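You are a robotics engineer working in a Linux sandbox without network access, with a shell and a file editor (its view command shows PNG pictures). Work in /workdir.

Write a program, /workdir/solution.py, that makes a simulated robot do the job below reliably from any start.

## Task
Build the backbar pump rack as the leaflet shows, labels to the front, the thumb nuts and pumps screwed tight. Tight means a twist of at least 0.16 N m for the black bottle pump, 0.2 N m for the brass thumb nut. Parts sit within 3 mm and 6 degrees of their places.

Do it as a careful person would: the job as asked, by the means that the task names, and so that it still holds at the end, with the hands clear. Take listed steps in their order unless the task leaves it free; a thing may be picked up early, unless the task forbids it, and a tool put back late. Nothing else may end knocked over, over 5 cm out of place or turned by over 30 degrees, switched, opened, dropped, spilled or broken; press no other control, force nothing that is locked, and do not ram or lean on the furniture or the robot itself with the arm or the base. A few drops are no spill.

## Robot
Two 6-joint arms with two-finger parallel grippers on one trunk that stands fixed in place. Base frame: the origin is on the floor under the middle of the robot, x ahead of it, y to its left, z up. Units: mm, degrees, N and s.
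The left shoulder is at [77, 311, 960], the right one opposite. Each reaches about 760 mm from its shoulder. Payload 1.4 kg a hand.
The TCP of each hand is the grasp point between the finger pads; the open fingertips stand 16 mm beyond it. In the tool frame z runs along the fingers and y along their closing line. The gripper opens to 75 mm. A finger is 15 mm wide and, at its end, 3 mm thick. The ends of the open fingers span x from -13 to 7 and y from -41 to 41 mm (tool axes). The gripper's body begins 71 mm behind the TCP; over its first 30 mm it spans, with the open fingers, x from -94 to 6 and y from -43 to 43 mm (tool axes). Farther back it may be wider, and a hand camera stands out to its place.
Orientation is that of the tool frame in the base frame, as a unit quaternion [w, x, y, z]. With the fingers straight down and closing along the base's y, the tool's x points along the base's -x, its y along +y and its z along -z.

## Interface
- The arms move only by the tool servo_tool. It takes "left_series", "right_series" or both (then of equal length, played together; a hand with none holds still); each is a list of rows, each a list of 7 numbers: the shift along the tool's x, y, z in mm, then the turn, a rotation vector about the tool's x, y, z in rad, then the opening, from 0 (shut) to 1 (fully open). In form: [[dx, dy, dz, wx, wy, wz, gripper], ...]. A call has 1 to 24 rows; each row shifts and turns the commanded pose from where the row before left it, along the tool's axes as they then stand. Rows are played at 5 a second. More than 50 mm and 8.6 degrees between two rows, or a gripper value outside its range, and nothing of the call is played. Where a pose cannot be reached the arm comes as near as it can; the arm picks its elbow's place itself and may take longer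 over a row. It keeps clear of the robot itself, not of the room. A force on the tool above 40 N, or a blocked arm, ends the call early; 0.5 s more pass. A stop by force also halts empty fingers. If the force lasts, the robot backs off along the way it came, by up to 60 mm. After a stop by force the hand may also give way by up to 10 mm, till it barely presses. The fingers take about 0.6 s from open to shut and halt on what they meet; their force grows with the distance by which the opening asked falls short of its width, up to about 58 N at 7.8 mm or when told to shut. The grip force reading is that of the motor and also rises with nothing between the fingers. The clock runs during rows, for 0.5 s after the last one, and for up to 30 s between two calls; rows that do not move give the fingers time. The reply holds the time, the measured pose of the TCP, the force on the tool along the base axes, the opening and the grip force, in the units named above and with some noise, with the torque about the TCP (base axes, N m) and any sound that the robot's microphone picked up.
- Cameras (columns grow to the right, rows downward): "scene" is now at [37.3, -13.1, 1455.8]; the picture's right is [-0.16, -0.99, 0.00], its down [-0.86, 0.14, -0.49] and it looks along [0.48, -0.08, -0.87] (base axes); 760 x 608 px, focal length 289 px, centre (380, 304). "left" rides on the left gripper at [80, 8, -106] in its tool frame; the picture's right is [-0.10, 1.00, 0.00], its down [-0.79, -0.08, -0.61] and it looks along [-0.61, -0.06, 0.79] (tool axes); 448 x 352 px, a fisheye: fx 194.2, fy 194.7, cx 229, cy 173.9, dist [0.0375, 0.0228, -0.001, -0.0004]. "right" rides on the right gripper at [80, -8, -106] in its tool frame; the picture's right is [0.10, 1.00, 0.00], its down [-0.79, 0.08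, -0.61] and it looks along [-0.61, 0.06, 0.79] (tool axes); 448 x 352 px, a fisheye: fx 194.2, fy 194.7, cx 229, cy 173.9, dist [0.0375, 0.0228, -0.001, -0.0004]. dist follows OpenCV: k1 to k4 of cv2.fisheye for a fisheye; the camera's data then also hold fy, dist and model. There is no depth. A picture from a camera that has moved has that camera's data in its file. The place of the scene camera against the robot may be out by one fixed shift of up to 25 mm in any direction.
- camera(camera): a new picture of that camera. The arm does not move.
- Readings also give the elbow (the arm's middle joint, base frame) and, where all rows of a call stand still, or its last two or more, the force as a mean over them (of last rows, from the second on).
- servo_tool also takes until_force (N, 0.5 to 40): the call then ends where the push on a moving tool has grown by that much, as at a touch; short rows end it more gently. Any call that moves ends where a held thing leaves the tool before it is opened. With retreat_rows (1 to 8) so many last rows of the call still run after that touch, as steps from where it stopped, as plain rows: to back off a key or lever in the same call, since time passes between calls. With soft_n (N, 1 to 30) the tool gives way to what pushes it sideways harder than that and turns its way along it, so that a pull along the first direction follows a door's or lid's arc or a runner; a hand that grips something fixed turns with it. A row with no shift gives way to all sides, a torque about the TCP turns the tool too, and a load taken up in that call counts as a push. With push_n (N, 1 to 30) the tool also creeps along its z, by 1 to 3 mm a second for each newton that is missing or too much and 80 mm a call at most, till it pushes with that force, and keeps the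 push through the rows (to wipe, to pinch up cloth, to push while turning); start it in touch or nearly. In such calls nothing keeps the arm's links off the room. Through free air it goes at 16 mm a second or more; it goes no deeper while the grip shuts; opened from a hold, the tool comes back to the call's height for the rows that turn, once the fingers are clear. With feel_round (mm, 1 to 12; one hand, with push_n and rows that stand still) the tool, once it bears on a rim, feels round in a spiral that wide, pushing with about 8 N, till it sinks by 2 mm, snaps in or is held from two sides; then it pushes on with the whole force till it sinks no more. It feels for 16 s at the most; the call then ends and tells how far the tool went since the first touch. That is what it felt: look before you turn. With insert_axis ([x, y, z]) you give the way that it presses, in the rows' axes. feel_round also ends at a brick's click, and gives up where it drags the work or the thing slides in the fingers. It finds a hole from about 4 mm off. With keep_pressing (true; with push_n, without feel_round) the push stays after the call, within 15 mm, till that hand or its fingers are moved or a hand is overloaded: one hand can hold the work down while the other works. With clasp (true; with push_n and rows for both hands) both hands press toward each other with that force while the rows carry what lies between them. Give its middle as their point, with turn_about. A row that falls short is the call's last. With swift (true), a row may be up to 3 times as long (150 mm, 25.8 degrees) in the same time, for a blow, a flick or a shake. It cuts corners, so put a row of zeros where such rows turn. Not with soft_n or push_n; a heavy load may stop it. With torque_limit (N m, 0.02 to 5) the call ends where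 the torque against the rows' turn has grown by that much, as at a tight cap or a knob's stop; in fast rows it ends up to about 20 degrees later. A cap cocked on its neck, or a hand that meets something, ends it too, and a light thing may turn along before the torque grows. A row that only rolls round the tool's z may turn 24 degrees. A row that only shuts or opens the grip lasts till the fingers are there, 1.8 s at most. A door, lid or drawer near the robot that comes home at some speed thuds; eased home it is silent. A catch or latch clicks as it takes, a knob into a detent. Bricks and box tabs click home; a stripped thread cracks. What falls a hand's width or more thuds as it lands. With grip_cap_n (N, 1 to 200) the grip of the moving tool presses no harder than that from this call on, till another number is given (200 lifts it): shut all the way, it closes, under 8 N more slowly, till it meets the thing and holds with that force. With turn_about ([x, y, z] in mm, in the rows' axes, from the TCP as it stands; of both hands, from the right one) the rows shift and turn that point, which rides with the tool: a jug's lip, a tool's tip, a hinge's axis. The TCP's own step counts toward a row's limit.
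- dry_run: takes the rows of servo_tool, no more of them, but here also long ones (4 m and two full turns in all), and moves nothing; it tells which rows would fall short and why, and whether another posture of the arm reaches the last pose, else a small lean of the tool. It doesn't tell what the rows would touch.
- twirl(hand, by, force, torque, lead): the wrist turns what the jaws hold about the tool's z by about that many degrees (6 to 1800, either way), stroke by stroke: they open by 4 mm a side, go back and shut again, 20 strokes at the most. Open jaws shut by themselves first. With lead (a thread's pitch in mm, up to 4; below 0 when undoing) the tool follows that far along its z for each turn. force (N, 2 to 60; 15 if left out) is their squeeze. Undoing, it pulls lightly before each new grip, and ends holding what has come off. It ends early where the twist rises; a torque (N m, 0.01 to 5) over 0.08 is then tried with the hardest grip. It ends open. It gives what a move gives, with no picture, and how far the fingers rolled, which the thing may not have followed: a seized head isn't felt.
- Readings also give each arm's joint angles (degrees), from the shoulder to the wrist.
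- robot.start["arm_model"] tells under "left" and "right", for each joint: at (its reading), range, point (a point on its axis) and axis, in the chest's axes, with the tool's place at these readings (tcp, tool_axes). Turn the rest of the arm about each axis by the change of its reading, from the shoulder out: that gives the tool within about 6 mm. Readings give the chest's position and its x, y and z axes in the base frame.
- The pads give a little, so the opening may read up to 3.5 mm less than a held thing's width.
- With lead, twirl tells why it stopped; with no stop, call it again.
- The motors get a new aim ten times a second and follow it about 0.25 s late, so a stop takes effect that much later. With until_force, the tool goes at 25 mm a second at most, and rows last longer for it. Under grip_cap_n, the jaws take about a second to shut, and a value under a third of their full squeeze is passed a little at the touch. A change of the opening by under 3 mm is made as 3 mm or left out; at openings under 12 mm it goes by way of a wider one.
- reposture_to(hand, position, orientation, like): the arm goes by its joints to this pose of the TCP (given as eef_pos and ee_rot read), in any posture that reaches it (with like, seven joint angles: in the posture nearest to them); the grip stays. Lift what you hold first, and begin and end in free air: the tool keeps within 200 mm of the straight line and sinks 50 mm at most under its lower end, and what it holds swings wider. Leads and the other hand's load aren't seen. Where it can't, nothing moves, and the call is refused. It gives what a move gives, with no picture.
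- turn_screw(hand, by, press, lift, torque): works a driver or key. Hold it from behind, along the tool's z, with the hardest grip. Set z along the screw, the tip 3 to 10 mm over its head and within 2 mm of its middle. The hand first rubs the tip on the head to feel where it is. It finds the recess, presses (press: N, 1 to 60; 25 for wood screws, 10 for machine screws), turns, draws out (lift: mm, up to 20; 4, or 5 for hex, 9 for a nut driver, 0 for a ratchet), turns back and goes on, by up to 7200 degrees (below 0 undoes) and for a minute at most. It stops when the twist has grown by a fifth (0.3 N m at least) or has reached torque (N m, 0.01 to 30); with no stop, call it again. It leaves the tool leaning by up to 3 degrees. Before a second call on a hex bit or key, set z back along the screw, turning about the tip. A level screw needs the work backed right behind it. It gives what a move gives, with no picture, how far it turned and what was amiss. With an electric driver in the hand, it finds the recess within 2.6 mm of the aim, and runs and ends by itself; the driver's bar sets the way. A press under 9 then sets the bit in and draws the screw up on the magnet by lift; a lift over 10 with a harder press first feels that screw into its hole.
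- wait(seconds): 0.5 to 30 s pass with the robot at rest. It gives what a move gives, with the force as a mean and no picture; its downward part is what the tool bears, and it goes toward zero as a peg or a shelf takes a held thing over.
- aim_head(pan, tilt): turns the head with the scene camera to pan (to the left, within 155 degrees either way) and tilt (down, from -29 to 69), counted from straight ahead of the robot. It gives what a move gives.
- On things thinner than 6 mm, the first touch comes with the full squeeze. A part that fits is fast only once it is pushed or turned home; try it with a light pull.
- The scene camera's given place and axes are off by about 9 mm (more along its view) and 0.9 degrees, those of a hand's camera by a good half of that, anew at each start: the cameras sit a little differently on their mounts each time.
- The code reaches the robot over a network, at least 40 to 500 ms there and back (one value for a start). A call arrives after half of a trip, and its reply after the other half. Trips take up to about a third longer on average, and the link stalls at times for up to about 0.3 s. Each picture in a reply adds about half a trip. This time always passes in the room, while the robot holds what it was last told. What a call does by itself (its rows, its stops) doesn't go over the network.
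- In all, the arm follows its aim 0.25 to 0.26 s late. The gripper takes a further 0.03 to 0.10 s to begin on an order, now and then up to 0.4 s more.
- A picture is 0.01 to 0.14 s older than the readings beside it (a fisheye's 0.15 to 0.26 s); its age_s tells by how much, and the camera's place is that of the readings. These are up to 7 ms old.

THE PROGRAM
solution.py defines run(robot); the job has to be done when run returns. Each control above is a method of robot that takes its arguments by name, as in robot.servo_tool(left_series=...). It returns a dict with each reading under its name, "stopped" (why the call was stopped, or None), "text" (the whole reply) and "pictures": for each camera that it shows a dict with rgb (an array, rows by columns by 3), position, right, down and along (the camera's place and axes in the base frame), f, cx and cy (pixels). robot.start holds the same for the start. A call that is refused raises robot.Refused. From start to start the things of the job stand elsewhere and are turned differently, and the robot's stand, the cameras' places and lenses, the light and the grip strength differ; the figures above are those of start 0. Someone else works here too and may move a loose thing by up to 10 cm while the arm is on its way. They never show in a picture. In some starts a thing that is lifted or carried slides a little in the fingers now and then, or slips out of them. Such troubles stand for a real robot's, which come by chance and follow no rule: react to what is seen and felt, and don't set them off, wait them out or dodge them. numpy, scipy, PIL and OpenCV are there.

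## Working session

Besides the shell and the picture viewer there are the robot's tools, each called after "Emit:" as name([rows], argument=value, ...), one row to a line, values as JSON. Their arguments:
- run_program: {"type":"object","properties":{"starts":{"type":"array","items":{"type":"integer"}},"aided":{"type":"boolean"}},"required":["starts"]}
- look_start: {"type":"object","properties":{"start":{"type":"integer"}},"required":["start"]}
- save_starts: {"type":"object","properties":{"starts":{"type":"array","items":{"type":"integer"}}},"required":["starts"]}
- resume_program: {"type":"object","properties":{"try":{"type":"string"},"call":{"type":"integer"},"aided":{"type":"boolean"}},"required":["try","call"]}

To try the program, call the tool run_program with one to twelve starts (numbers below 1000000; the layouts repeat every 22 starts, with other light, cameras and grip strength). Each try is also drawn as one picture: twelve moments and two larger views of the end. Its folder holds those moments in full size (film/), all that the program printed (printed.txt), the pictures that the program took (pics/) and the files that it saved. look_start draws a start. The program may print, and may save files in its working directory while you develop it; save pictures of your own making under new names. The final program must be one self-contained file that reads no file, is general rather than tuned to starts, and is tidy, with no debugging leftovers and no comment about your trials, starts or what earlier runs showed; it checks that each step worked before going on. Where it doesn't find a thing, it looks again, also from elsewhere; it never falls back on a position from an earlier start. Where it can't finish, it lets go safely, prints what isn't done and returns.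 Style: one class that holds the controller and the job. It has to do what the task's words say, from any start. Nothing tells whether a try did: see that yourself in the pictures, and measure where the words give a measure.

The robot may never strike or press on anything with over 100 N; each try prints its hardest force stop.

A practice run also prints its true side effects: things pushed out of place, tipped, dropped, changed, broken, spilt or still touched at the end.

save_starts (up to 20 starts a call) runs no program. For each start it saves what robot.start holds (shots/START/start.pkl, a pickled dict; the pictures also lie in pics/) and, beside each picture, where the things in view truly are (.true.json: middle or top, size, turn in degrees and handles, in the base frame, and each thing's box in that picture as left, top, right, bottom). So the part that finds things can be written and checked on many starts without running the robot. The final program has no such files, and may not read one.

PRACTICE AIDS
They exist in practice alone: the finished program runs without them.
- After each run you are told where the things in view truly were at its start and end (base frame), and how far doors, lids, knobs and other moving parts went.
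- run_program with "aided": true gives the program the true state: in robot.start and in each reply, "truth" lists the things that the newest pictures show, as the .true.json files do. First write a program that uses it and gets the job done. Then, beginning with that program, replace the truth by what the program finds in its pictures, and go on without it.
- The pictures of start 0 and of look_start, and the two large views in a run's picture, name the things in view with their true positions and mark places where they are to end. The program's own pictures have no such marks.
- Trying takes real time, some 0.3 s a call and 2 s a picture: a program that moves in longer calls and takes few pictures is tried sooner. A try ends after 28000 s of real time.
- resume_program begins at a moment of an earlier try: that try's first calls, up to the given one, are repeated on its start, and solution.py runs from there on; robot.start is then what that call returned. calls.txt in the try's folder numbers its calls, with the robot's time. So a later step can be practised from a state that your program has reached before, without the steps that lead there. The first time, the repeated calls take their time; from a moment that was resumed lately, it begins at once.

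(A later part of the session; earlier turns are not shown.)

```bash
cd /workdir && sed -n 1135,1660p solution.py
```

```text
        (12, 445, 300, 10, 55, 25), (5, 340, 270, 35, 20, -20), (-14, 330, 260, 35, 10, 25),
        (-7, 490, 270, 55, 45, 0), (6, 510, 250, 0, 35, -25), (20, 330, 330, -20, 40, 0))
# By how much a hand may be lifted and drawn back on its way.
DETOURS = ((30, 0), (70, 0), (120, 0), (170, 0), (30, 50), (80, 60), (140, 60), (200, 70), (150, 140), (260, 150))


class Trouble(Exception):
    """A step that did not work; it may be tried again."""


class Stopped(Trouble):
    """A move that the robot has ended early."""


FAULTS = (Trouble, ValueError, LookupError, cv2.error)  # all but the first come of a fit or a plan with nothing to go on


class Friction:
    """Learns by how much an arm's joints trail their commands, and which way each last moved."""

    def __init__(self):
        self.edges, self.heading = FRICTION.copy(), np.zeros(6)

    def lead(self, side):
        """The command's lead for joints on the verge of going back (side -1) or forth (1), or in between."""
        return self.edges[0] + (side + 1) / 2 * (self.edges[1] - self.edges[0])

    def side(self, trailing):
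        return np.clip(2 * (trailing - self.edges[0]) / np.maximum(self.edges[1] - self.edges[0], 0.2) - 1, -1, 1)

    def learn(self, trailing, moving):
        miss = np.clip(trailing - self.lead(self.heading), -0.6, 0.6) * moving
        self.edges = self.edges + miss * (0.2 + np.outer([-0.1, 0.1], self.heading))
        middle = (self.edges - FRICTION).mean(0)
        self.edges = FRICTION + middle.clip(-1.1, 1.1) + (self.edges - FRICTION - middle).clip(-0.35, 0.35)

    def centre(self):
        """Forgets most of what was learnt of an error in the command."""
        self.edges = self.edges - 0.7 * (self.edges - FRICTION).mean(0)


class RackBuilder:
    """Poses are in the rack's frame, with z = 0 on the table, once the survey has found the rack."""

    def __init__(self, robot):
        self.robot, self.reply = robot, robot.start
        self.aim = {hand: self.read_pose(hand) for hand in SIDE}
        self.opening = dict.fromkeys(SIDE, OPEN)
        self.base = {hand: shift(z=-TABLE_HEIGHT) for hand in SIDE}
        self.zeros = {hand: np.zeros(6) for hand in SIDE}
        self.mount = {hand: inverse(self.aim[hand]) @ View(robot.start["pictures"][hand]).pose for hand in SIDE}
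        self.friction, self.balance = {hand: Friction() for hand in SIDE}, dict.fromkeys(SIDE, 1.0)
        self.parts, self.held, self.built = {}, dict.fromkeys(SIDE), ["rack"]
        self.tried, self.lost, self.wanted, self.area = [], {}, None, None

    # -------------------------------------------------------------- where the hands are

    def read_pose(self, hand):
        pose = shift(*self.reply[f"{hand}_eef_pos"])
        pose[:3, :3] = Rotation.from_quat(self.reply[f"{hand}_ee_rot"], scalar_first=True).as_matrix()
        return pose

    def gap(self, hand):
        return self.reply[f"{hand}_opening"]

    def read_joints(self, hand):
        """The joint angles that agree best with the readings of both the joints and the pose."""
        joints, read = np.delete(self.reply[f"{hand}_joint angles"], 2), self.read_pose(hand)
        pose = forward(hand, joints)
        slope, miss = jacobian(hand, joints, pose[:3, 3]), np.r_[read[:3, 3] - pose[:3, 3], to_twist(read @ inverse(pose))[3:]]
        return joints + np.linalg.solve(slope.T @ slope + np.eye(6), slope.T @ miss)

    def trailing(self, hand):
        return solve_arm(hand, self.aim[hand])[0] - self.read_joints(hand)

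    def link_angles(self, hand):
        """Joint readings with bending and backlash added, but without the errors of the joints' zeros."""
        joints = self.read_joints(hand)
        return joints + sag(hand, joints) - BACKLASH * self.friction[hand].heading

    def joints(self, hand):
        return self.link_angles(hand) + self.zeros[hand]

    def tool(self, hand, joints=None):
        return self.base[hand] @ forward(hand, self.joints(hand) if joints is None else joints)

    def reach(self, hand, poses):
        """Joint angles for poses of the tool, and how much the arm has to spare there."""
        joints, spare = solve_arm(hand, inverse(self.base[hand]) @ poses)
        read = joints - self.zeros[hand]
        return joints, np.minimum(spare, 2 * np.minimum(read - JOINT_MIN, JOINT_MAX - read).min(-1))

    def look(self, hand):
        view = View(self.robot.camera(camera=hand)["pictures"][hand], hand)
        view.joints, view.opening, view.mount = self.link_angles(hand), self.gap(hand), self.mount[hand]
        view.pose = self.tool(hand) @ view.mount
        view.tint(self.balance[hand])
        return view

    # -------------------------------------------------------------- moving

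    def play(self, hand, aims, openings=None, **options):
        """Sends commanded poses, one a row, with the opening in mm for each; tells whether all were within reach."""
        openings = np.broadcast_to(self.opening[hand] if openings is None else openings, len(aims))
        rows, stretch, reached = [], 3 if options.get("swift") else 1, True
        for aim, opening in zip(aims, openings):
            for pose in between(self.aim[hand], aim, 48 * stretch, 8.3 * stretch):
                twist = to_twist(inverse(self.aim[hand]) @ pose)
                twist *= np.abs(twist * [1, 1, 1, 10, 10, 10]).max() > 0.08  # only a row of zeros waits for the fingers
                step, spin = twist[:3].round(1), np.radians(twist[3:]).round(4)  # as fine as the robot takes them
                rows.append([*step.tolist(), *spin.tolist(), float(np.clip(opening / OPEN, 0, 1))])
                self.aim[hand] = self.aim[hand] @ from_twist(np.r_[step, np.degrees(spin)])
        for i in range(0, len(rows), 24):
            try:
                self.reply = self.robot.servo_tool(**{f"{hand}_series": rows[i:i + 24]}, **options)
            except self.robot.Refused as refusal:
                self.resync(hand)
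                raise Trouble(f"a move of the {hand} arm was refused: {refusal}") from None
            self.opening[hand] = OPEN * rows[i:i + 24][-1][6]
            reached &= "out of reach" not in self.reply["text"]
            if self.reply["stopped"]:
                reason = self.reply["stopped"]
                self.resync(hand)
                raise Stopped(f"the {hand} arm {reason}")
        if not reached:
            self.resync(hand)
        return reached

    def drive(self, hand, path, free=True, **options):
        """Takes the joints along a path of true angles, each led by its friction; free says that nothing is touched.

        A joint that is to stand still gets a command in the middle of its friction, which holds it best.
        """
        friction, read = self.friction[hand], self.read_joints(hand)
        steps = np.diff(np.r_[[self.joints(hand)], path], axis=0)
        side = friction.side(self.trailing(hand)) * steps.any(0)
        heading, run, commands = friction.heading, np.zeros(6), []
        for joints, step in zip(path, steps):
            side, heading = (np.clip(state + step / 0.12, -1, 1) for state in (side, heading))
            run = np.clip(run + step / 0.3, -1, 1)
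            commands.append(joints - self.zeros[hand] - sag(hand, joints) + BACKLASH * heading + friction.lead(side))
        free &= self.play(hand, forward(hand, np.clip(commands, JOINT_MIN - 1, JOINT_MAX + 1)), **options)
        for _ in range(3):
            if free and np.abs(self.trailing(hand)).max() > 2:  # the arm may still be on its way
                self.play(hand, [self.aim[hand]] * 2)
        moving, moved = (np.abs(run) > 0.9) & (run * side > 0.8), self.read_joints(hand) - read
        friction.heading = np.where(moving, np.sign(run), np.clip(friction.heading + moved / BACKLASH, -1, 1))
        if free and np.abs(self.trailing(hand)).max() > 3.5:
            lag = to_twist(inverse(self.read_pose(hand)) @ self.aim[hand])
            self.resync(hand)
            if np.linalg.norm(lag[:3]) > 14 or np.linalg.norm(lag[3:]) > 3.5:
                raise Trouble(f"something holds the {hand} arm up")
        elif free and np.abs(self.trailing(hand)).max() < 2:
            friction.learn(self.trailing(hand), moving | ~steps.any(0) & (np.abs(moved) > 0.3))

    def follow(self, hand, poses, **options):
        joints, spare = self.reach(hand, np.asarray(poses))
        if spare.min() < -5:
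            raise Trouble(f"the {hand} arm can't reach that far")
        self.drive(hand, joints, **options)

    def resync(self, hand):
        """Makes the commands known again; what ends one arm's move also sets the other's command to where it is."""
        for arm in sorted(SIDE, key=lambda arm: arm == hand):
            self.friction[arm].centre()
            for lead in (self.friction[arm].lead(0) * (arm == hand), 0):
                pose = self.aim[arm] = forward(arm, np.clip(self.read_joints(arm) + lead, JOINT_MIN, JOINT_MAX))
                quaternion = Rotation.from_matrix(pose[:3, :3]).as_quat(scalar_first=True)
                with contextlib.suppress(self.robot.Refused):
                    self.reply = self.robot.reposture_to(hand=arm, position=pose[:3, 3].tolist(), orientation=quaternion.tolist())
                    break

    def glide(self, hand, goal, step=12, **options):
        self.follow(hand, between(self.tool(hand), goal, step, 6), **options)

    def swing(self, hand, joints):
        """Goes by the joints, through air that is known to be free."""
        start = self.joints(hand)
        count = int(np.abs(joints - start).max() / 4.5) + 2
        self.drive(hand, np.linspace(start, joints, count)[1:])

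    def slopes(self, hand, spot):
        """The shift of a spot (tool frame) and the turn of the tool, per degree of each joint."""
        joints = self.joints(hand)
        return np.kron(np.eye(2), self.base[hand][:3, :3]) @ jacobian(hand, joints, apply(forward(hand, joints), spot))

    def nudge(self, hand, steps):
        """Moves single joints by small steps, each with a run-up from above or from the side that it last came from."""
        way = np.where([1, 0, 0, 0, 1, 1] * (self.friction[hand].heading < 0), -1, 1)
        start = way * np.minimum(way * steps - RUN_UP, 0) * (steps != 0)
        self.drive(hand, self.joints(hand) + start + np.outer([0, 0, 0.4, 0.7, 0.88, 1], steps - start))

    def settle(self, hand, goal, spot, enough, hover=0.0, length=0.0):
        """Trims joints till a spot (tool frame) is where the goal pose has it; gives the miss that is left.

        With hover the spot stays that high, at the place from which a dip takes it there.
        length is that of a part whose ends have to be in place too.
        """
        usual = np.array([1, 1, 0.7, 0.12, 0.12, 0.08]) + np.radians(length) * np.array([0, 0, 0, 0.1, 0, 0.5])
        for trial in range(9):
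            slope, tool = self.slopes(hand, spot), self.tool(hand)
            miss = np.r_[apply(goal, spot) - apply(tool, spot), to_twist(goal @ inverse(tool))[3:]]
            rise, height = slope[2], -miss[2]
            if hover:
                slope, miss = slope - np.outer(slope[:, 1], rise / rise[1]), miss + slope[:, 1] * height / rise[1]
            weights = np.maximum(usual, np.linalg.norm(miss[3:]) > 2.8)
            error = np.linalg.norm(weights * miss)
            steps = best_steps(weights[:, None] * slope, weights * miss) * (error > enough * (1 + trial / 8))
            if hover and not -5.5 < height + rise @ steps - hover < 7:
                steps[1] = (hover - height - rise @ steps) / rise[1]
            if trial == 8 or not steps.any():
                return error
            self.nudge(hand, steps)

    def dip(self, hand, spot, depth):
        """Lowers a spot (tool frame) by the shoulder joint alone, or lifts it."""
        shares = np.linspace(0, 1, int(max(depth / 2.5, -depth / 5)) + 2)[1:]
        step = np.eye(6)[1] * -depth / self.slopes(hand, spot)[2, 1]
        self.drive(hand, self.joints(hand) + np.outer(shares, step), free=depth < 0)

    def set_opening(self, hand, opening, **options):
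        self.play(hand, [self.aim[hand]], opening, **options)

    # -------------------------------------------------------------- keeping clear

    def obstacles(self, hand, without=()):
        other = next(h for h in SIDE if h != hand)
        away = list(without) + [self.held[hand] and self.held[hand].name]
        return ([part for name, part in self.parts.items() if name not in away]
                + [Part("other hand", gripper_shape(round(self.gap(other)), 20), self.tool(other))])

    def riding(self, hand, opening=None):
        """The gripper and what it holds, in the tool's frame."""
        opening = max(self.gap(hand), self.opening[hand]) if opening is None else opening
        return [Part("gripper", gripper_shape(round(opening), 4), np.eye(4))] + [p for p in [self.held[hand]] if p]

    def arm_gap(self, hand, joints, obstacles):
        """The gap between the obstacles and the forearm with the link that follows it."""
        elbow, knee, wrist = (apply(self.base[hand], frame[:3, 3]) for frame in links(hand, joints)[2:5])
        points = np.r_[np.linspace(elbow, knee, 6)[2:], np.linspace(knee, wrist, 3)[1:]]
        return depth_in(points, np.concatenate([p.planes() for p in obstacles])) - 42

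    def detours(self, hand, pose, extra):
        """Joint angles for the pose, for poses above it, drawn back toward the shoulder, and for so many anywhere round it."""
        back = unit((apply(self.base[hand], shoulder(hand)) - pose[:3, 3]) * [1, 1, 0])
        found, random = [self.reach(hand, pose)[0]], np.random.default_rng(0)
        moves = [(lift * Z + pull * back, np.eye(4)) for lift, pull in DETOURS]
        moves += zip(random.uniform((-1, -1, 0), 1, (extra, 3)) * random.uniform(30, 160, (extra, 1)), random_turns(random, extra, 10))
        for offset, tip in moves:
            joints, spare = self.reach(hand, shift(*offset) @ pose @ tip @ turn(1, np.array([0, -8, -16])))
            found += list(joints[spare > 3][:1])
        return found

    def route(self, hand, goal, extra):
        """Rows of joint angles for the shortest way found to a pose that keeps clear of everything, or None."""
        moving, obstacles, start = self.riding(hand), self.obstacles(hand), self.tool(hand)
        ends = np.array([start, goal])
        room = clearance(moving, ends, obstacles)
        stops = self.detours(hand, start, extra), self.detours(hand, goal, extra)

        def length(a, b):
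            return np.abs(b - a) @ [9, 8, 7, 3.5, 3, 2] / 1.8

        @functools.cache
        def leg(a, b):
            a, b = stops[a[0]][a[1]], stops[b[0]][b[1]]
            path = np.linspace(a, b, int(length(a, b) / 9) + 2)[1:]
            poses = self.tool(hand, path)
            apart = np.linalg.norm(poses[:, None, :3, 3] - ends[:, :3, 3], axis=2)
            gaps = clearance(moving, poses, obstacles)
            return path, gaps, np.min(gaps - np.minimum(18, np.min(room - 1.5 + 0.25 * apart, 1)))

        routes = sorted(itertools.product(range(len(stops[0])), range(len(stops[1]))), key=lambda r: sum(
            map(length, (stops[0][0], stops[0][r[0]], stops[1][r[1]]), (stops[0][r[0]], stops[1][r[1]], stops[1][0]))))
        best, margin = None, -12
        for i, j in routes:
            legs = [((0, 0), (0, i)), ((1, j), (1, 0)), ((0, i), (1, j))]
            if all(leg(*pair)[2] > margin for pair in legs):
                best, margin = [leg(*legs[k]) for k in (0, 2, 1)], min(leg(*pair)[2] for pair in legs)
                if margin >= 0:
                    break
        if best is None or min(b[1].min() for b in best) < min(1, room.min() - 2):
            return None
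        path, gaps = (np.concatenate([b[k] for b in best]) for k in (0, 1))
        path, gaps = np.r_[[stops[0][0]], path], np.r_[room[0], gaps]
        strides = np.r_[0, np.maximum(length(path[:-1], path[1:]), 1e-3)]
        covered = np.cumsum(strides)
        speed = np.minimum(np.clip(1.6 * ndimage.minimum_filter1d(gaps, 3), 10, 40), 10 + np.minimum(covered, covered[-1] - covered))
        clock = np.cumsum(strides / speed)
        ticks = np.linspace(0, clock[-1], int(clock[-1]) + 2)[1:]
        return np.transpose([np.interp(ticks, clock, column) for column in path.T])

    def travel(self, hand, goal):
        for extra in (0, 70):
            path = self.route(hand, goal, extra)
            if path is not None:
                return self.drive(hand, path)
        raise Trouble(f"no free way for the {hand} hand")

    def park(self, hand):
        self.travel(hand, self.tool(hand, PARKED))

    # -------------------------------------------------------------- calibration

    def camera_pose(self, hand, link_angles, errors):
        seat = shift(*shoulder(hand)) @ from_twist(errors[12:]) @ shift(*-shoulder(hand))
        return self.base[hand] @ seat @ forward(hand, link_angles + errors[:6]) @ self.mount[hand] @ from_twist(errors[6:12])

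    def find_mount(self, hand, views):
        """Seats the camera on its gripper by the outline of the fingers, and balances its colours by the wrist."""
        steady = copy.copy(views[0])
        steady.rgb = np.percentile([view.rgb for view in views], 60, axis=0).astype(np.uint8)
        wrist = steady.rgb[-27:-7, 200:260].mean((0, 1)) + 6
        self.balance[hand] = np.clip(wrist[1] * WRIST_TINT / wrist, 0.85, 1.18)
        for view in views + [steady]:
            view.tint(self.balance[hand])
        steady.pose, steady.mount = self.mount[hand], None
        fingers = Part("fingers", finger_outline(), np.eye(4))
        share = fit([([steady], shift(*steady.pose[:3, 3]), [5, 4, 5, 0.4, 0.4, 0.4])], [fingers], [steady])[0]
        if share[0] < 0.35:
            raise Trouble(f"the {hand} camera doesn't see its fingers")
        self.mount[hand] = steady.pose
        for view in views:
            view.pose, view.mount = self.tool(hand, view.joints) @ steady.pose, steady.pose

    def calibrate(self, views):
        """Finds the errors of the joints' zeros and of the seats from features that the pictures share."""
        features = [find_features(view, ndimage.binary_erosion(view.open_sight(), iterations=3)) for view in views]
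        matches = {(i, j): match_features(features[i][1], features[j][1])
                   for i, j in itertools.combinations(range(len(views)), 2)
                   if views[i].pose[:3, 2] @ views[j].pose[:3, 2] > 0.5}
        count, own = len(views), {"left": slice(0, 18), "right": slice(18, 36)}
        spread = np.r_[ERROR_SPREAD, ERROR_SPREAD, np.tile([0.3, 0.3, 0.3, 0.06, 0.06, 0.06], count)]
        state = np.zeros(len(spread))
        for tolerance in (0.12, 0.05, 0.015, 0.006):
            points, *sightings = landmarks(views, [f[0] for f in features], matches, tolerance)
            if len(points) < 100:
                raise Trouble("the hand cameras see too little to calibrate the arms")
            for _ in range(6):
                slope = np.c_[np.zeros((6 * count, 36)), np.eye(6 * count)]
                for i, view in enumerate(views):
                    first, *nudged = (self.camera_pose(view.hand, view.joints, state[own[view.hand]] + nudge)
                                      for nudge in np.r_[np.zeros((1, 18)), 0.01 * np.eye(18)])
                    slope[6 * i:6 * i + 6, own[view.hand]] = np.transpose([to_twist(inverse(first) @ p) for p in nudged]) / 0.01
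                normal, pull, follow = reduce_bundle(views, points, *sightings)
                step = np.linalg.solve(slope.T @ normal @ slope + np.diag(spread ** -2), slope.T @ pull - state / spread ** 2)
                state, points = state + step, follow(slope @ step)
                for view, twist in zip(views, state[36:].reshape(-1, 6)):
                    view.pose = self.camera_pose(view.hand, view.joints, state[own[view.hand]]) @ from_twist(twist)
        for hand in SIDE:
            errors = state[own[hand]]
            self.base[hand] = self.base[hand] @ shift(*shoulder(hand)) @ from_twist(errors[12:]) @ shift(*-shoulder(hand))
            self.zeros[hand], self.mount[hand] = errors[:6], self.mount[hand] @ from_twist(errors[6:12])

    def take_tour(self, hand, aside=0.0):
        """Pictures of the table from high above it, in many postures; aside turns the whole tour inward."""
        middle = apply(self.base[hand], shoulder(hand)) * [1, 1, 0]
        toward, side, views = np.degrees(np.arctan2(-middle[1], -middle[0])), SIDE[hand], []
        for bearing, distance, height, azimuth, tilt, roll in TOUR:
            pose = shift(*middle) @ turn(2, toward + side * (bearing - aside)) @ shift(distance, 0, height)
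            self.swing(hand, self.reach(hand, pose @ pointing(side * azimuth, tilt) @ turn(2, roll))[0])
            views.append(self.look(hand))
        self.swing(hand, PARKED)
        return views

    # -------------------------------------------------------------- finding things

    def reframe(self, pose, views):
        """Makes a pose the origin."""
        for hand in SIDE:
            self.base[hand] = inverse(pose) @ self.base[hand]
        for thing in list(views) + list(self.parts.values()):
            thing.pose = inverse(pose) @ thing.pose

    def others(self, *names):
        return [part for name, part in self.parts.items() if name not in names]

    def blockers(self, *names):
        """What may hide the named parts."""
        return self.others(*names) + [TABLE]

    def find(self, name, views, height=0.0, middle=(40, 0), reach=(280, 440), yaws=None, least=0.0):
        """Looks for a part that stands upright at a height, wherever no other part is."""
        shape, others = SHAPES[name.rstrip(" 123")], self.blockers(name)
        length, width = np.ptp(shape.skin, axis=0)[[1, 0]]
        yaws = np.arange(0, 180, 4 if length > 100 else 15 if length > 1.5 * width else 22.5) if yaws is None else yaws
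        known = [part for part in others if part.shape.colour]
        best, most = None, least
        for score, pose in guesses(views, shape, height, known, middle, reach, yaws):
            part = Part(name, shape, pose)
            share = fit([([part], pose, [3, 3, 1, 0, 0, 2 + 400 / length])], [part], views, others)[0][0]
            core = apply(part.pose, template(shape)[0])
            free = all(depth_in(core, other.planes()) > -1 for other in known)
            if free and score > 0.08 and share > 0.18 and score * share > most:
                best, most = part, score * share
        if best is None:
            raise Trouble(f"the {name} is not in sight")
        self.parts[name] = best
        best.pose = flat_pose(*best.pose[:3, 3], wrap(yaw_of(best.pose), 180))
        if "bottle" in name or "pump" in name:
            self.find_turn(best, views, np.arange(0, 180 if "bottle" in name else 360, 22.5))
            self.find_print(best, views)
        return best

    def find_turn(self, part, views, turns):
        """Tries turns of a part about its axis, for its label or its nozzle, and keeps the best."""
        trials = [Part(part.name, part.shape, pose) for pose in part.pose @ turn(2, turns)]
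        spread, others = [1, 1, 0.5, 0, 0, 7.5], self.blockers(part.name)
        fits = [fit([([trial], trial.pose, spread)], [trial], views, others, 2) for trial in trials]
        score = [count[0] * share[0] for share, count in fits]
        part.pose = trials[np.argmax(score)].pose

    def find_print(self, part, views):
        """Of the poses that share a part's outline, takes that in which its print shows, or else the one right way up."""
        def worth(pose):
            return print_shown(Part(part.name, part.shape, pose), views, self.blockers(part.name)) + 0.02 * pose[2, 2]

        part.pose = max(part.pose @ HANDLING[kind_of(part.name)].twins, key=worth)

    def scene_view(self):
        view = View(self.robot.camera(camera="scene")["pictures"]["scene"])
        view.pose = self.base["left"] @ view.pose
        return view

    def set_support(self, name, carried):
        """Puts the stand or the holder under the row of three that it carries."""
        row = np.array([self.parts[n].pose[:2, 3] for n in carried])
        along = np.linalg.svd(row - row.mean(0))[2][0]
        pose = flat_pose(*row.mean(0), 0, wrap(np.degrees(np.arctan2(along[1], along[0])) - 90 * (name == "holder"), 180))
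        self.parts[name] = Part(name, SHAPES[name], pose)

    def survey(self):
        for hand in SIDE:
            self.swing(hand, PARKED)
        self.resync(hand)
        scene = self.scene_view()
        _, pose = guesses([scene], SHAPES["rack"], 0, [], (500, 0), (300, 600), np.arange(-60, 61, 5), 1, 6)[0]
        self.reframe(pose, [])
        tours = {hand: self.take_tour(hand) for hand in SIDE}
        for hand in SIDE:
            self.find_mount(hand, tours[hand])
        views = tours["left"] + tours["right"]
        self.calibrate(views)
        for aside in (8, -8):
            with contextlib.suppress(Trouble):
                return self.find_all(views)
            views += [view for hand in SIDE for view in self.take_tour(hand, aside)]
        self.find_all(views)

    def find_all(self, views):
        rack = Part("rack", SHAPES["rack"], guesses(views, SHAPES["rack"], 0, [], (0, 0), (70, 70), np.arange(-12, 13, 2), 1)[0][1])
        for spread in ([5, 5, 7, 0.5, 0.7, 1.5], [1, 1, 1, 0.5, 0.5, 0.5]):
            share = fit([([rack], rack.pose, spread)], [rack], views)[0][0]
        if share < 0.4:
            raise Trouble("the rack is not in sight")
        self.parts = {"rack": rack, "deck": Part("deck", SHAPES["deck"], self.base["right"])}
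        self.reframe(rack.pose, views)
        self.find("leaflet", views, 0, (150, 0), (60, 120), np.arange(-12, 13, 3))
        pumps, tags = [f"pump {n}" for n in (1, 2, 3)], [f"{colour} tag" for colour in COLOURS]
        for name in pumps:
            self.find(name, views, STAND_TOP, yaws=np.arange(0, 360, 45))
        self.set_support("stand", pumps)
        for colour in COLOURS:
            self.find(f"{colour} bottle", views, yaws=np.arange(0, 90, 22.5))
        keeper = self.find("keeper", views, REST_TOP)
        self.parts["rest"] = Part("rest", SHAPES["rest"], keeper.pose @ shift(z=-REST_TOP))
        for name in ("pan", "grate"):
            self.find(name, views)
        for name in tags:
            self.find(name, views, HOLDER_FLOOR)
        self.set_support("holder", tags)
        holder = self.parts["holder"]
        fit([([holder], holder.pose, [2, 2, 0.5, 0, 0, 1.5])], [holder], views, self.blockers("holder"))
        for name in tags:
            slot = np.round(apply(inverse(holder.pose), self.parts[name].pose[:3, 3])[1] / PITCH)
            self.parts[name].pose = holder.pose @ shift(0, slot * PITCH, HOLDER_FLOOR)
        for name in ("nut 1", "nut 2"):
            self.find(name, views, yaws=[0])
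        for name, part in self.parts.items():
            if name not in ("rest", "rack", "deck", *tags):
                fit([([part], part.pose, [1.5, 1.5, 1, 0, 0, 2])], [part], views, self.blockers(name))
        self.mark_area()

    def mark_area(self):
        """Notes the corners of that part of the table over which the parts are spread."""
        points = np.concatenate([apply(part.pose, part.shape.skin) for part in self.others("leaflet", "deck")])
        self.area = np.array([points.min(0)[:2], points.max(0)[:2]])

    # -------------------------------------------------------------- keeping track

    def match(self, names, views, *spreads, carried=(), least=0.3):
        """Moves parts together to where the views show them; tells whether they were seen there.

        All but the first may also shift a little by themselves. A later spread is tried if the fit is poor.
        """
        best, top = [], least
        for k, spread in enumerate(spreads):
            trials, shots = [copy_of(self.parts[name]) for name in names], [copy.copy(view) for view in views]
            loose = ([(trials, shift(*trials[0].pose[:3, 3]), spread)] + [([trial], trial.pose, PLAY) for trial in trials[1:]]
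                     + [([view], shift(*view.pose[:3, 3]), JITTER) for view in shots if len(views) > 1])
            share, count = fit(loose, trials, shots, self.blockers(*names) + list(carried))
            score = (share @ count - 3 * k) / max(count.sum(), 10) - 0.05 * k
            if score > top:
                best, top = trials, score
            if top > 0.55:
                break
        for trial in best:
            self.parts[trial.name].pose = trial.pose
        return bool(best)

    def confirm(self, name, views):
        """Locates a part from some views; tells whether the last one shows it by itself."""
        spread = np.array([2, 2, 0.5, 0.1, 0.1, 2]) * (1.5 if len(views) == 1 else 1)
        return self.match([name], views[-1:], spread) and self.match([name], views, (1.5, 1.5, 0.5, 0.1, 0.1, 1.5))

    def look_from(self, hand, pose):
        self.travel(hand, pose)
        return self.look(hand)

    def carried(self, hand):
        return self.tool(hand) @ self.held[hand].pose

    def holds(self, hand):
        return bool(self.held[hand]) and self.gap(hand) > max(self.held[hand].width - 4.5, 0.4)

    def has_slid(self, hand):
```

```bash
cd /workdir && sed -n 1660,2130p solution.py
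```

```text
    def has_slid(self, hand):
        held = self.held[hand]
        return (apply(inverse(held.pose), PAD) - apply(held.grip, PAD))[2] > held.how.slide or lean_of(held.grip @ held.pose) > 10

    def check_grip(self, hand, view):
        """Sees how the held part sits in the fingers; it slides down and swings more readily than it shifts."""
        held, tool = self.held[hand], view.pose @ inverse(view.mount)
        if not self.holds(hand):
            raise Trouble(f"the {held.name} has slipped out")
        frame, trials = flat_pose(*apply(tool, PAD), yaw_of(tool @ turn(2, 90)) + 90), []
        swing = min(np.ptp(held.shape.skin, axis=0).max() / 60, 1)
        for spread in ((0.4, 0.4, 2, 0.6, 2.5 * swing, 1.5), (2, 0.6, 6, 2, 10 * swing, 3)):
            trial = Part(held.name, held.shape, tool @ held.taken)
            share = fit([([trial], frame, spread)], [trial], [view], self.blockers())[0][0]
            trials.append((share - 0.13 * len(trials), trial))
            if share > 0.42:
                break
        share, trial = max(trials, key=lambda pair: pair[0])
        if share > 0.2:
            held.pose = inverse(tool) @ trial.pose
            held.taken = held.taken if trial is trials[0][1] else held.pose
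        elif colour_shown(Part(held.name, held.shape, tool @ held.pose), view) < 0.5:
            raise Trouble(f"the {held.name} is not in the fingers as it was")

    def sight(self, hand, host):
        """Looks at the held part, at the rack and at the part of it that is worked on."""
        for part in map(self.parts.get, self.built[1:]):  # a part's play in its seat has to be seen again and again
            part.pose = self.place_of(part) @ from_twist(0.7 * to_twist(inverse(self.place_of(part)) @ part.pose))
        for _ in range(2):
            view, carried = self.look(hand), []
            if self.held[hand]:
                self.check_grip(hand, view)
                if self.has_slid(hand):
                    raise Trouble(f"the {self.held[hand].name} has slid in the fingers")
                carried = [Part("load", self.held[hand].shape, self.carried(hand))]
            if sum(len(contour(self.parts[name], view, self.blockers() + carried)[0]) for name in self.built) < 65:
                return view  # too little of the rack shows to locate it by
            if self.match(self.built, [view], (1.2, 1.2, 0.6, 0.12, 0.12, 0.4), (5, 5, 2, 0.3, 0.3, 1.6), carried=carried, least=0.4):
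                if host != "rack":
                    self.match([host], [view], (0.6, 0.6, 0.2, 0.2, 0.2, 0.7), carried=carried)
                return view
        raise Trouble("the rack is not where it was")

    def viewpoints(self, hand, name, pose):
        """Tool poses from which to see a part: high above it, then on either side of the line of sight at a pose."""
        spot, others = apply(pose, PAD), self.obstacles(hand)
        azimuth, tilt, distance = grid(ROUND[::2], (10, 25, 40, 55), (55, 90, 130, 190)).T
        poses = shift(*spot) @ pointing(azimuth, tilt) @ shift(z=-distance)
        joints, spare = self.reach(hand, poses)
        eyes, ahead = apply(poses, self.mount[hand][:3, 3]), unit(spot - apply(pose, self.mount[hand][:3, 3]))
        across, height = np.cross(ahead, unit(spot - eyes)), np.minimum(poses[:, 2, 3], eyes[:, 2] - 20)
        ease = -np.abs(joints - self.reach(hand, pose)[0]).max(1) / 180 - np.abs(joints[:, 4] - 90) ** 3 / 2e6
        worth = ease + 170 * np.linalg.norm(across, axis=1) / np.linalg.norm(spot - eyes, axis=1)
        planes = np.concatenate([p.planes(3) for p in others if p.name != name])

        def best(worth, allowed):
            return list(itertools.islice((i for i in np.argsort(-worth) if allowed[i] and spare[i] > 8
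                                          and not hidden(spot[None], eyes[i], planes, own=True)[0]
                                          and clearance(self.riding(hand), poses[[i]], others)[0] > 18
                                          and self.arm_gap(hand, joints[i], others) > 10), 1))

        sides = sorted(best(worth, across[:, 2] > 0.25) + best(worth, across[:, 2] < -0.25),
                       key=lambda i: np.abs(joints[i] - self.joints(hand)).max())
        return poses[best(ease + np.minimum(height, 160) / 40 - distance / 200, height > 80) + sides]

    # -------------------------------------------------------------- taking

    def staleness(self, name, hand, grips):
        """A penalty for grips like those that have been tried already."""
        return sum((5 * np.exp(-np.abs(grips[:, :3, 2] - tried.grip[:3, 2]).sum(1) / 0.5)
                    for tried in self.tried if (tried.name, tried.hand) == (name, hand)), np.zeros(len(grips)))

    def ease(self, hand, poses, ends):
        """How well an arm gets to rows of tool poses, of which some are the ends of its way; -inf where it doesn't."""
        joints, spare = self.reach(hand, poses)
        ease = (-10 * np.exp(-spare[:, ends].min(1).clip(0) / 30) - 6 * np.exp(-spare.min(1).clip(0) / 8)
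                - np.abs(joints[..., 4] - 90).max(1) ** 3 / 1e5)
        return np.where(spare.min(1) > 2, ease, -np.inf), joints

    def plan(self, parts, goals, how):
        """The best way, of those not tried in vain, by which one of some like parts gets to one of the goal poses."""
        options = []
        for part, hand, (k, goal) in itertools.product(parts, SIDE, enumerate(goals)):
            rows = np.flatnonzero(how.from_above(part.pose) & how.from_above(goal))
            grips = how.grips[rows]
            take, put = part.pose @ grips, goal @ shift(z=how.depth if how.torque else 0) @ grips
            last = goal @ flat_pose(0, 0, how.depth - 3, -FIRST_TWIST) @ grips if how.torque else put
            poses = np.stack([take, shift(z=15) @ take @ shift(z=-25), shift(z=how.rise(part.pose)) @ take, last, last @ shift(z=-30),
                              shift(z=how.depth + how.over + how.tail * upright(goal) + 18) @ goal @ grips, put], 1)
            ease, joints = self.ease(hand, poses, [0, 3, 6])
            ease -= how.penalties[rows] + lean_of(goal) * upright(goal) / 3 + self.staleness(part.name, hand, grips)
            options += [(ease[i], part, hand, k, rows[i], poses[i], joints[i]) for i in np.flatnonzero(np.isfinite(ease))]
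        best, top = None, -np.inf
        for ease, part, hand, k, i, poses, joints in sorted(options, key=lambda o: -o[0]):
            if ease + 10 <= top:
                break
            others = self.others(part.name)
            gripper = Part("gripper", gripper_shape(round(how.openings[i]), 2), np.eye(4))
            planes = np.concatenate([p.planes() for p in others])
            ease -= 3 * sum(hidden(apply(pose, [PAD]), apply(pose, self.mount[hand][:3, 3]), planes, own=True)[0] for pose in poses[[0, 6]])
            gap = clearance([gripper], poses[[0, 1, 3, 4]], others).min() if ease + 10 > top else -np.inf
            ease -= (gap < 0.5) * (GRAZING_COST - 4 * gap)
            if gap < -2.5 or ease + 10 <= top:
                continue
            room = min(10, *clearance([gripper], shift(z=7) @ poses, others), *(self.arm_gap(hand, q, others) for q in joints[[0, 3]]))
            if room > (1 if gap >= 0.5 else -2) and ease + room > top:
                best, top = Plan(part.name, hand, how.grips[i], how.widths[i], how.openings[i], k, ease + room), ease + room
        return best

    def use(self, hand):
        """Parks the other hand, out of this one's way."""
        for other in SIDE:
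            if other != hand and np.abs(self.joints(other) - PARKED).max() > 6:
                self.park(other)

    def take(self, plan):
        """Picks a part up."""
        name, hand, grip, width = plan[:4]
        part, how, views = self.parts[name], HANDLING[kind_of(name)], []
        self.use(hand)
        self.opening[hand], self.wanted = plan.opening, name
        stations = self.viewpoints(hand, name, part.pose @ grip)
        for pose in stations:
            views.append(self.look_from(hand, pose))
            if not self.confirm(name, views):  # not every side shows a part well
                views[-1] = self.look_from(hand, stations[0])
                if not self.confirm(name, views):
                    raise Trouble(f"the {name} is not where it was")
        self.tried.append(plan)
        self.travel(hand, shift(z=15) @ part.pose @ grip @ shift(z=-25))
        self.glide(hand, shift(z=13) @ part.pose @ grip, 8)
        self.match([name], views[-2:] + [self.look(hand)], (1.5, 1.5, 0.5, 0.1, 0.1, 1.5))
        self.settle(hand, part.pose @ grip, PAD, 1.5, hover=10)
        if self.settle(hand, part.pose @ grip, PAD, 1.2) > 4.5:
            raise Trouble(f"the fingers don't get round the {name}")
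        heights = apply(part.pose, part.shape.skin)[:, 2]
        if np.ptp(heights) < 8 and heights.min() < 10:  # the fingertips go down to what a flat part lies on
            self.dip(hand, PAD, 3.5)
        seat = inverse(self.tool(hand)) @ part.pose
        self.set_opening(hand, 0, grip_cap_n=how.force)
        if not max(width - 4.5, 0.4) < self.gap(hand) < width + 3:
            raise Trouble(f"the fingers missed the {name}")
        held = self.held[hand] = Part(name, part.shape, shift(y=-apply(seat @ grip, PAD)[1]) @ seat)
        held.taken, held.source, held.how, held.seat, held.to_go = held.pose, part.pose, how, None, 0
        held.grip, held.width, held.opening = grip, width, plan.opening
        del self.parts[name]
        if upright(part.pose):
            self.glide(hand, shift(z=how.rise(part.pose)) @ self.tool(hand), 8)
        else:
            self.lift_clear(hand, 20)
        self.check_grip(hand, self.look(hand))

    # -------------------------------------------------------------- putting

    def move_part(self, hand, pose, step=3, **options):
        self.glide(hand, pose @ inverse(self.held[hand].pose), step, **options)

    def hover(self, hand, pose, enough):
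        """Brings the held part to where a dip takes it to a pose."""
        held = self.held[hand]
        length = np.ptp(held.shape.skin[:, 1])
        return self.settle(hand, pose @ inverse(held.pose), held.pose[:3, 3], enough, 9 + held.how.over, length * (length > 40))

    def enter(self, hand):
        """Feels for the mouth of its place with the held part, touch by touch, till the part goes in."""
        held, how, rim = self.held[hand], self.held[hand].how, [0.2]

        def past_mouth():
            return (self.carried(hand) - self.place_of(held))[:3, 3] - how.depth * Z

        for touch, spot in enumerate(landing_spots(how)):
            offset = shift(*apply(turn(2, yaw_of(self.tool(hand) @ turn(2, 90)) - 90), np.r_[spot, how.depth]))
            self.hover(hand, offset @ self.place_of(held), 1.5 * how.slack)
            self.sight(hand, held.host)
            goal, inside = self.place_of(held), max(np.percentile(rim, 60) - 1.4, -2.3)
            self.hover(hand, offset @ goal, 0.45 * how.slack)
            for _ in range(2):
                self.dip(hand, held.pose[:3, 3], past_mouth()[2] + 5.5)
                if past_mouth()[2] < inside - 0.8 or self.trailing(hand)[1] > 1.1:
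                    break
            if past_mouth()[2] > inside and not how.torque:
                self.wiggle(hand, shift(z=-5) @ offset @ goal)
            rim.append(past_mouth()[2])
            if rim[-1] < inside and np.linalg.norm(past_mouth()[:2]) < 4 + how.slack + 0.1 * touch:
                if self.take_thread(hand) if how.torque else self.lower(hand, goal):
                    return
                if not how.torque:
                    self.move_part(hand, shift(z=how.depth + how.over + 3) @ goal, free=False)
            for _ in range(3):
                if past_mouth()[2] < how.over + 5:
                    self.dip(hand, held.pose[:3, 3], past_mouth()[2] - how.over - 11)
        raise Trouble(f"the {held.name} doesn't go in")

    def wiggle(self, hand, pose):
        """Presses the held part toward a pose while turning it to and fro."""
        held = self.held[hand]
        swing = np.degrees(4 / np.ptp(held.shape.skin[:, 1])) * np.array([0.5, 1, 0.3, -0.4, -1, -0.4, 0])
        axis = shift(*pose[:3, 3])
        tools = axis @ turn(2, swing) @ inverse(axis) @ pose @ inverse(held.pose)
        self.follow(hand, tools[(self.reach(hand, tools)[1] > 0) | (swing == 0)], free=False)

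    def take_thread(self, hand):
        """Twists the held part, and tries by a light pull whether its thread has taken.

        A pump ends facing the way that it faced when the thread took, so it is first rocked on about that way.
        """
        held = self.held[hand]
        if held.how.tail:
            facing = self.carried(hand) @ turn(2, -yaw_of(inverse(self.place_of(held)) @ self.carried(hand)))
            self.follow(hand, shift(z=-np.linspace(2, 6, 8)) @ facing @ turn(2, np.tile([3, 0, -3, 0], 2)) @ inverse(held.pose), free=False)
        start = self.carried(hand)
        self.follow(hand, shift(z=-2) @ start @ turn(2, np.linspace(0, -FIRST_TWIST, 10)[1:]) @ inverse(held.pose), free=False)
        twisted = self.carried(hand)
        for pull, most in ((9.5, 3), (14, 5.5)):
            self.move_part(hand, shift(z=pull) @ twisted, 3.5, free=False)
            if (self.carried(hand) - twisted)[2, 3] < most and np.linalg.norm((twisted - start)[:2, 3]) < 4.5:
                return True
        self.move_part(hand, shift(z=14) @ start)
        return False

    def lower(self, hand, goal):
        """Lowers the held part from the mouth of its place; tells whether it gets to its seat."""
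        stalls, fall = 0, self.held[hand].how.fall
        for _ in range(18):
            off = (self.carried(hand) - goal)[:3, 3]
            aim = shift(*off[:2] / 2, max(off[2] - 9, -3)) @ goal
            if stalls:
                self.wiggle(hand, aim)
            else:
                self.move_part(hand, aim, 2, free=False)
            left = (self.carried(hand) - goal)[2, 3]
            stalls = (stalls + 1) * (left > off[2] - 1.5)
            if left < 1.2 or stalls > 2 * (left > fall):
                break
        return left < fall and np.linalg.norm((self.carried(hand) - goal)[:2, 3]) < 3 + fall / 2

    def release(self, hand):
        """Opens the fingers, once the arm has stopped pushing or pulling, so that it doesn't spring away."""
        held = self.held[hand]
        self.drive(hand, [self.joints(hand)], free=False)
        held.pose, self.parts[held.name], self.held[hand] = self.carried(hand), held, None
        self.set_opening(hand, held.opening)

    def withdraw(self, hand):
        self.glide(hand, shift(z=6) @ self.tool(hand) @ shift(z=-30), 8)

    def place_of(self, part):
        """Where a part belongs; one that has taken its thread is as far up as it still has to go."""
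        return self.parts[part.host].pose @ part.seat @ flat_pose(0, 0, max(part.to_go, 0) / 360 * part.how.pitch, part.to_go)

    def put(self, hand):
        """Carries the held part to its place, and sets it in."""
        held, how = self.held[hand], self.held[hand].how

        def over(height):
            return shift(z=how.depth + how.over + height) @ self.place_of(held) @ inverse(held.pose)

        for aside in (how.aside, 65, 130):
            station = shift(-aside) @ over(how.tail + 12 if how.tail else 24)
            seen = apply(inverse(station @ self.mount[hand]), self.place_of(held)[:3, 3])
            if -seen[1] < 0.85 * seen[2]:
                break
        self.travel(hand, station)
        self.sight(hand, held.host)
        if aside:
            self.travel(hand, over(how.tail + 12 if how.tail else 22))
        for height in (how.tail + 6, how.tail - 20, 12) if how.tail else (12,):
            self.glide(hand, over(height), 6)
        self.enter(hand)

    def seated(self, name, views):
        """Whether the views show a part that was let go in its place."""
        part = self.parts[name]
        place = part.pose = self.place_of(part)
        seen = self.match([name], views, (0.7, 0.7, 1.5, 0.7, 0.7, 0.7), (2, 2, 4, 2.5, 2.5, 3))
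        return (seen and np.linalg.norm((part.pose - place)[:3, 3]) < 4 and lean_of(part.pose) < 5
                and print_shown(part, views, self.blockers(name)) > -0.04)

    def lift_clear(self, hand, enough=9):
        """Lifts the hand straight up till it is clear of everything, as far as the arm reaches and nothing is in the way."""
        poses = shift(z=np.arange(0, 141, 5.0)) @ self.tool(hand)
        joints, spare = self.reach(hand, poses)
        gaps = clearance(self.riding(hand), poses, self.obstacles(hand), enough)
        count = 1 + np.cumprod((spare[1:] > 0) & (gaps[1:] > min(gaps[0], 3) - 3)).sum()
        self.drive(hand, joints[:gaps[:count].argmax() + 1])

    def set_down(self, hand, pose):
        """Leaves the held part where it comes to rest at a pose; only a pump that is to stand has a hole to find."""
        held = self.held[hand]
        how = held.how = HANDLING[kind_of(held.name)].relay
        held.seat, height = None, how.rise(pose)
        self.travel(hand, shift(z=max(height, 25) + 4) @ pose @ inverse(held.pose))
        with contextlib.suppress(Trouble):
            self.check_grip(hand, self.look(hand))
        for spot in landing_spots(how)[6:13]:
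            self.hover(hand, shift(*spot, max(height - 14, 11)) @ pose, 0.8)
            if self.lower(hand, shift(*spot) @ pose) or not (how.tail and upright(pose)):
                self.release(hand)
                held.pose = shift(*(held.pose - pose)[:2, 3]) @ pose
                return self.withdraw(hand)
            self.move_part(hand, shift(z=max(height, 25)) @ pose, 5)
        raise Trouble(f"the {held.name} can't be set down")

    # -------------------------------------------------------------- screwing

    def free_opening(self, name):
        """The opening at which the fingers pass all round a part."""
        return round(2 * np.linalg.norm(self.parts[name].shape.skin[:, :2], axis=1).max() + 10)

    def sweep(self, name, place):
        """The hand and the grips, from first to last, of the best clockwise stroke round a place."""
        how, others, axis = HANDLING[kind_of(name)], self.others(name), shift(*place[:3, 3])
        wide, narrow = (Part("gripper", gripper_shape(w, 3), np.eye(4)) for w in (self.free_opening(name), round(how.widths[0] + 12)))
        best, top = None, -np.inf
        for hand, row in itertools.product(SIDE, np.flatnonzero(TILTS >= 25)):
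            grips = how.grips[row::len(TILTS)][::-1]
            poses = axis @ grips
            joints, spare = self.reach(hand, np.stack([poses, shift(z=12) @ poses], 1))
            good = (spare.min(1) > 12) & (np.abs(joints[:, 0, 4] - 90) < 68)
            good[good] = clearance([wide], RAISED @ poses[good], others) > 2.5
            good[good] = clearance([narrow], shift(z=3) @ poses[good], others) > 2.5
            good[good] = [self.arm_gap(hand, q, others) > 3 for q in joints[good, 0]]
            runs = ndimage.label(good)[0]
            run = np.flatnonzero(good & (runs == np.argmax(np.bincount(runs, good))))
            run = run[max(len(run) - 19, 0) // 2:][:19]
            if len(run) < 4:
                continue
            worth = (len(run) - 6 * np.exp(-spare[run, 0].min() / 25) - row / 10
                     - 2 * self.staleness(f"turning {name}", hand, grips[run]).mean())
            if how.tail:  # a stroke has to take the nozzle past a finger, and one has to be left at the end
                worth += (2 * min(len(run) - 1 - np.ptp(nozzle_zone(grips[0])) / STEP, 4)
                          + 2 * min(len(run) - 1 - first_grip(poses[run], place), 4) - 0.5 * len(run))
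            if worth > top:
                best, top = (hand, grips[run]), worth
        if best is None:
            raise Trouble(f"no room to turn the {name}")
        return best

    def circle(self, hand, poses, openings, index, narrow=None):
        """Opens the fingers and takes them round a part to one of some poses; with narrow they come down there to grip."""
        now = np.argmax(poses[:, :3, 2] @ self.tool(hand)[:3, 2])
        steps = np.r_[np.linspace(now, index, (abs(index - now) + 3) // 2).round().astype(int), index]
        way = self.reach(hand, RAISED @ poses[steps])[0]
        rows = [(self.joints(hand), 0), (self.joints(hand), self.gap(hand) + 10), (way[0], self.gap(hand) + 10)] * (self.opening[hand] == 0)
        rows += zip(way, openings[steps])
        if narrow:
            rows += zip(self.reach(hand, shift(z=np.array([3, 0])) @ poses[index])[0], (openings[index], narrow))
        path, openings = zip(*rows)
        self.drive(hand, np.array(path), openings=openings, swift=True)

    def nozzle_scores(self, part, view):
        """How well a view shows a pump's nozzle at each of the turns from where it is reckoned."""
        trial, blockers, scores = copy_of(part), self.blockers(part.name), np.zeros(len(NOZZLE_TURNS))
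        fit([([trial], shift(*trial.pose[:3, 3]), (0.5, 0.5, 0.7, 0, 0, 0))], [trial], [view], blockers)
        for i, pose in enumerate(trial.pose @ turn(2, NOZZLE_TURNS)):
            pixels, normal = contour(Part(part.name, NOZZLE, pose), view, blockers)[2:4]
            if len(pixels):
                place, strength = edge_strength(view, pixels, normal, 3, "black")
                scores[i] = np.sum((strength * np.exp(-0.5 * (place / 0.9) ** 2)).max(1) - 0.2)
        return scores

    def follow_nozzle(self, part, view):
        reckoned = part.pose = self.place_of(part)
        self.match([part.name], [view], (0.5, 0.5, 0.7, 0, 0, 5))
        part.to_go += yaw_of(inverse(reckoned) @ part.pose)

    def twist(self, hand, poses, how):
        """Turns what the fingers have closed on as the poses turn; gives the angle, and whether it met its torque."""
        start = self.tool(hand)
        poses = shift(*-start[:3, 1] * apply(inverse(start) @ poses[0], PAD)[1]) @ poses
        sink = shift(z=-how.pitch * STEP / 360 * np.arange(1, len(poses)))
        try:
            self.follow(hand, sink @ poses[1:] @ inverse(poses[0]) @ start, free=False, torque_limit=how.torque)
            stopped = self.reply[f"{hand}_wrist_torque"][2] > how.torque + 0.1
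        except Stopped as stop:
            stopped = "torque" in str(stop) or "left the tool" in str(stop)
            if not stopped:
                raise
        return max(-wrap(yaw_of(self.tool(hand) @ inverse(start))) - 5 * stopped, 0), stopped

    def screw(self, name):
        """Turns a part that has taken its thread, stroke by stroke, till it has twice met its torque at the thread's end."""
        part, how = self.parts[name], HANDLING[kind_of(name)]
        hand, grips = self.sweep(name, self.parts[part.host].pose @ part.seat)
        self.tried.append(Plan(f"turning {name}", hand, grips[len(grips) // 2], *[None] * 4))

        def ring():
            part.pose = self.place_of(part)
            return shift(*part.pose[:3, 3]) @ grips

        front, width = np.abs(grips[:, 1, 2]).argmin(), how.widths[0]
        aside = max(np.clip([front + 5, front - 5], 0, len(grips) - 1), key=lambda index: abs(index - front))
        room = clearance([Part("gripper", gripper_shape(OPEN, 3), np.eye(4))], RAISED @ ring(), self.others(name))
        openings = np.where((ndimage.minimum_filter1d(room, 7) > 2.5) & bool(how.tail), OPEN, self.free_opening(name))
        self.use(hand)
        self.opening[hand] = openings[front]
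        self.travel(hand, RAISED @ ring()[front] @ shift(z=-32))
        self.glide(hand, RAISED @ ring()[front], 5)
        stops = misses = 0
        for count in range(int(2 * how.turns * 360 / STEP / (len(grips) - 1)) + 10):
            if how.tail and (stops or misses):
                scores = NOZZLE_ODDS
                for index in (aside, front):
                    self.circle(hand, ring(), openings, index)
                    view = self.sight(hand, part.host)
                    scores = scores + self.nozzle_scores(Part(name, part.shape, self.place_of(part)), view)
                part.to_go += NOZZLE_TURNS[scores.argmax()]
                self.follow_nozzle(part, view)
            elif stops or misses or count % 3 == 0 or how.tail and part.to_go < 200:
                if count:
                    self.circle(hand, ring(), openings, front)
                view = self.sight(hand, part.host)
                if how.tail:
                    self.follow_nozzle(part, view)
            poses = ring()
            if stops >= 2 and part.to_go < (450 if not how.tail else 25 if stops > 2 else SHORTFALL + 3.5):
                return self.withdraw(hand)
            if stops == 4:
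                break
            first = first_grip(poses, part.pose) if how.tail else 0
            self.circle(hand, poses, openings, first, width + 12)
            self.settle(hand, poses[first], PAD, 2.5)
            self.set_opening(hand, 0, grip_cap_n=how.force)
            misses = (misses + 1) * (not width - 4.5 < self.gap(hand) < width + 1)
            if misses >= 3 and self.gap(hand) < width:
                self.built.remove(name)
                self.lost[name] = self.parts.pop(name).pose
                raise Trouble(f"the {name} is not on its thread")
            if misses == 0 or misses > 1 and self.gap(hand) > width:
                angle = 45 if stops else max(part.to_go, 0) + 105 / how.pitch
                angle, stopped = self.twist(hand, poses[first:][:int(angle / STEP) + 1], how)
                part.to_go, stops = part.to_go - angle, (stops + 1) * stopped
        raise Trouble(f"the {name} doesn't get tight")

    # -------------------------------------------------------------- leaving a part for a new grip

    def room_round(self, name):
        return room_field(self.others(name), (*self.area[0] - 100, 0), (*self.area[1] + 100, 200), 12)

    def free_spots(self, name):
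        """Some spots on the table, well apart, with much room round them and near a shoulder."""
        low, high = self.area + [[20], [-20]]
        spots = grid(np.arange(low[0], high[0], 15), np.arange(low[1], high[1], 15), 0)
        planes = np.concatenate([part.planes() for part in self.others(name)])
        room = np.min([((spots + z * Z) @ planes[..., :3].transpose(0, 2, 1) - planes[:, None, :, 3]).max(2).min(0)
                       for z in (4, 16, 100)], 0)
        away = np.min([np.linalg.norm(spots - apply(self.base[hand], shoulder(hand)) * [1, 1, 0], axis=1) for hand in SIDE], 0)
        worth, chosen = np.where(room > 24, np.minimum(room, 90) - np.abs(away - 400) / 5, -np.inf), []
        while len(chosen) < 12 and np.isfinite(worth.max()):
            chosen.append(spots[worth.argmax()])
            worth[np.linalg.norm(spots - chosen[-1], axis=1) < 65] = -np.inf
        return [shift(*spot) for spot in chosen]

    def rest_poses(self, name, rests, room):
        """Poses in which a part could be left with room round it; a pump stands only in a hole of the stand."""
        how, poses = HANDLING[kind_of(name)], []
        spots = self.free_spots(name) + [self.parts["rack"].pose @ shift(PAN_X, y, BASE_TOP) for y in (-45, 0, 45)]
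        holes = [self.parts["stand"].pose @ shift(x * STAND_PITCH, 0, STAND_TOP) for x in (-1, 0, 1)]
        for rest in rests:
            body = how.shape.skin[apply(rest, how.shape.skin)[:, 2] > -1]
            for spot in holes if how.tail and upright(rest) else spots:
                turned = spot @ turn(2, ROUND[::4]) @ rest
                points = apply(shift(z=12) @ turned, body)
                on_table = np.all((points[..., :2] > self.area[0] - 20) & (points[..., :2] < self.area[1] + 20), (1, 2))
                poses += list(turned[on_table & (np.minimum(room.at(points), room.at(points - 8 * Z) + 7).min(1) > 7.5)])
        return np.reshape(poses, (-1, 4, 4))

    def rough_ease(self, poses, how, room):
        """For each pose of a part, each hand and each grip, about how well the hand gets there; -inf where it doesn't."""
        ease = np.full((len(poses), len(SIDE), len(how.grips)), -np.inf, np.float32)
        skins = apply(how.grips, np.array([gripper_shape(round(opening), 2).skin for opening in how.openings])).astype(np.float32)
```

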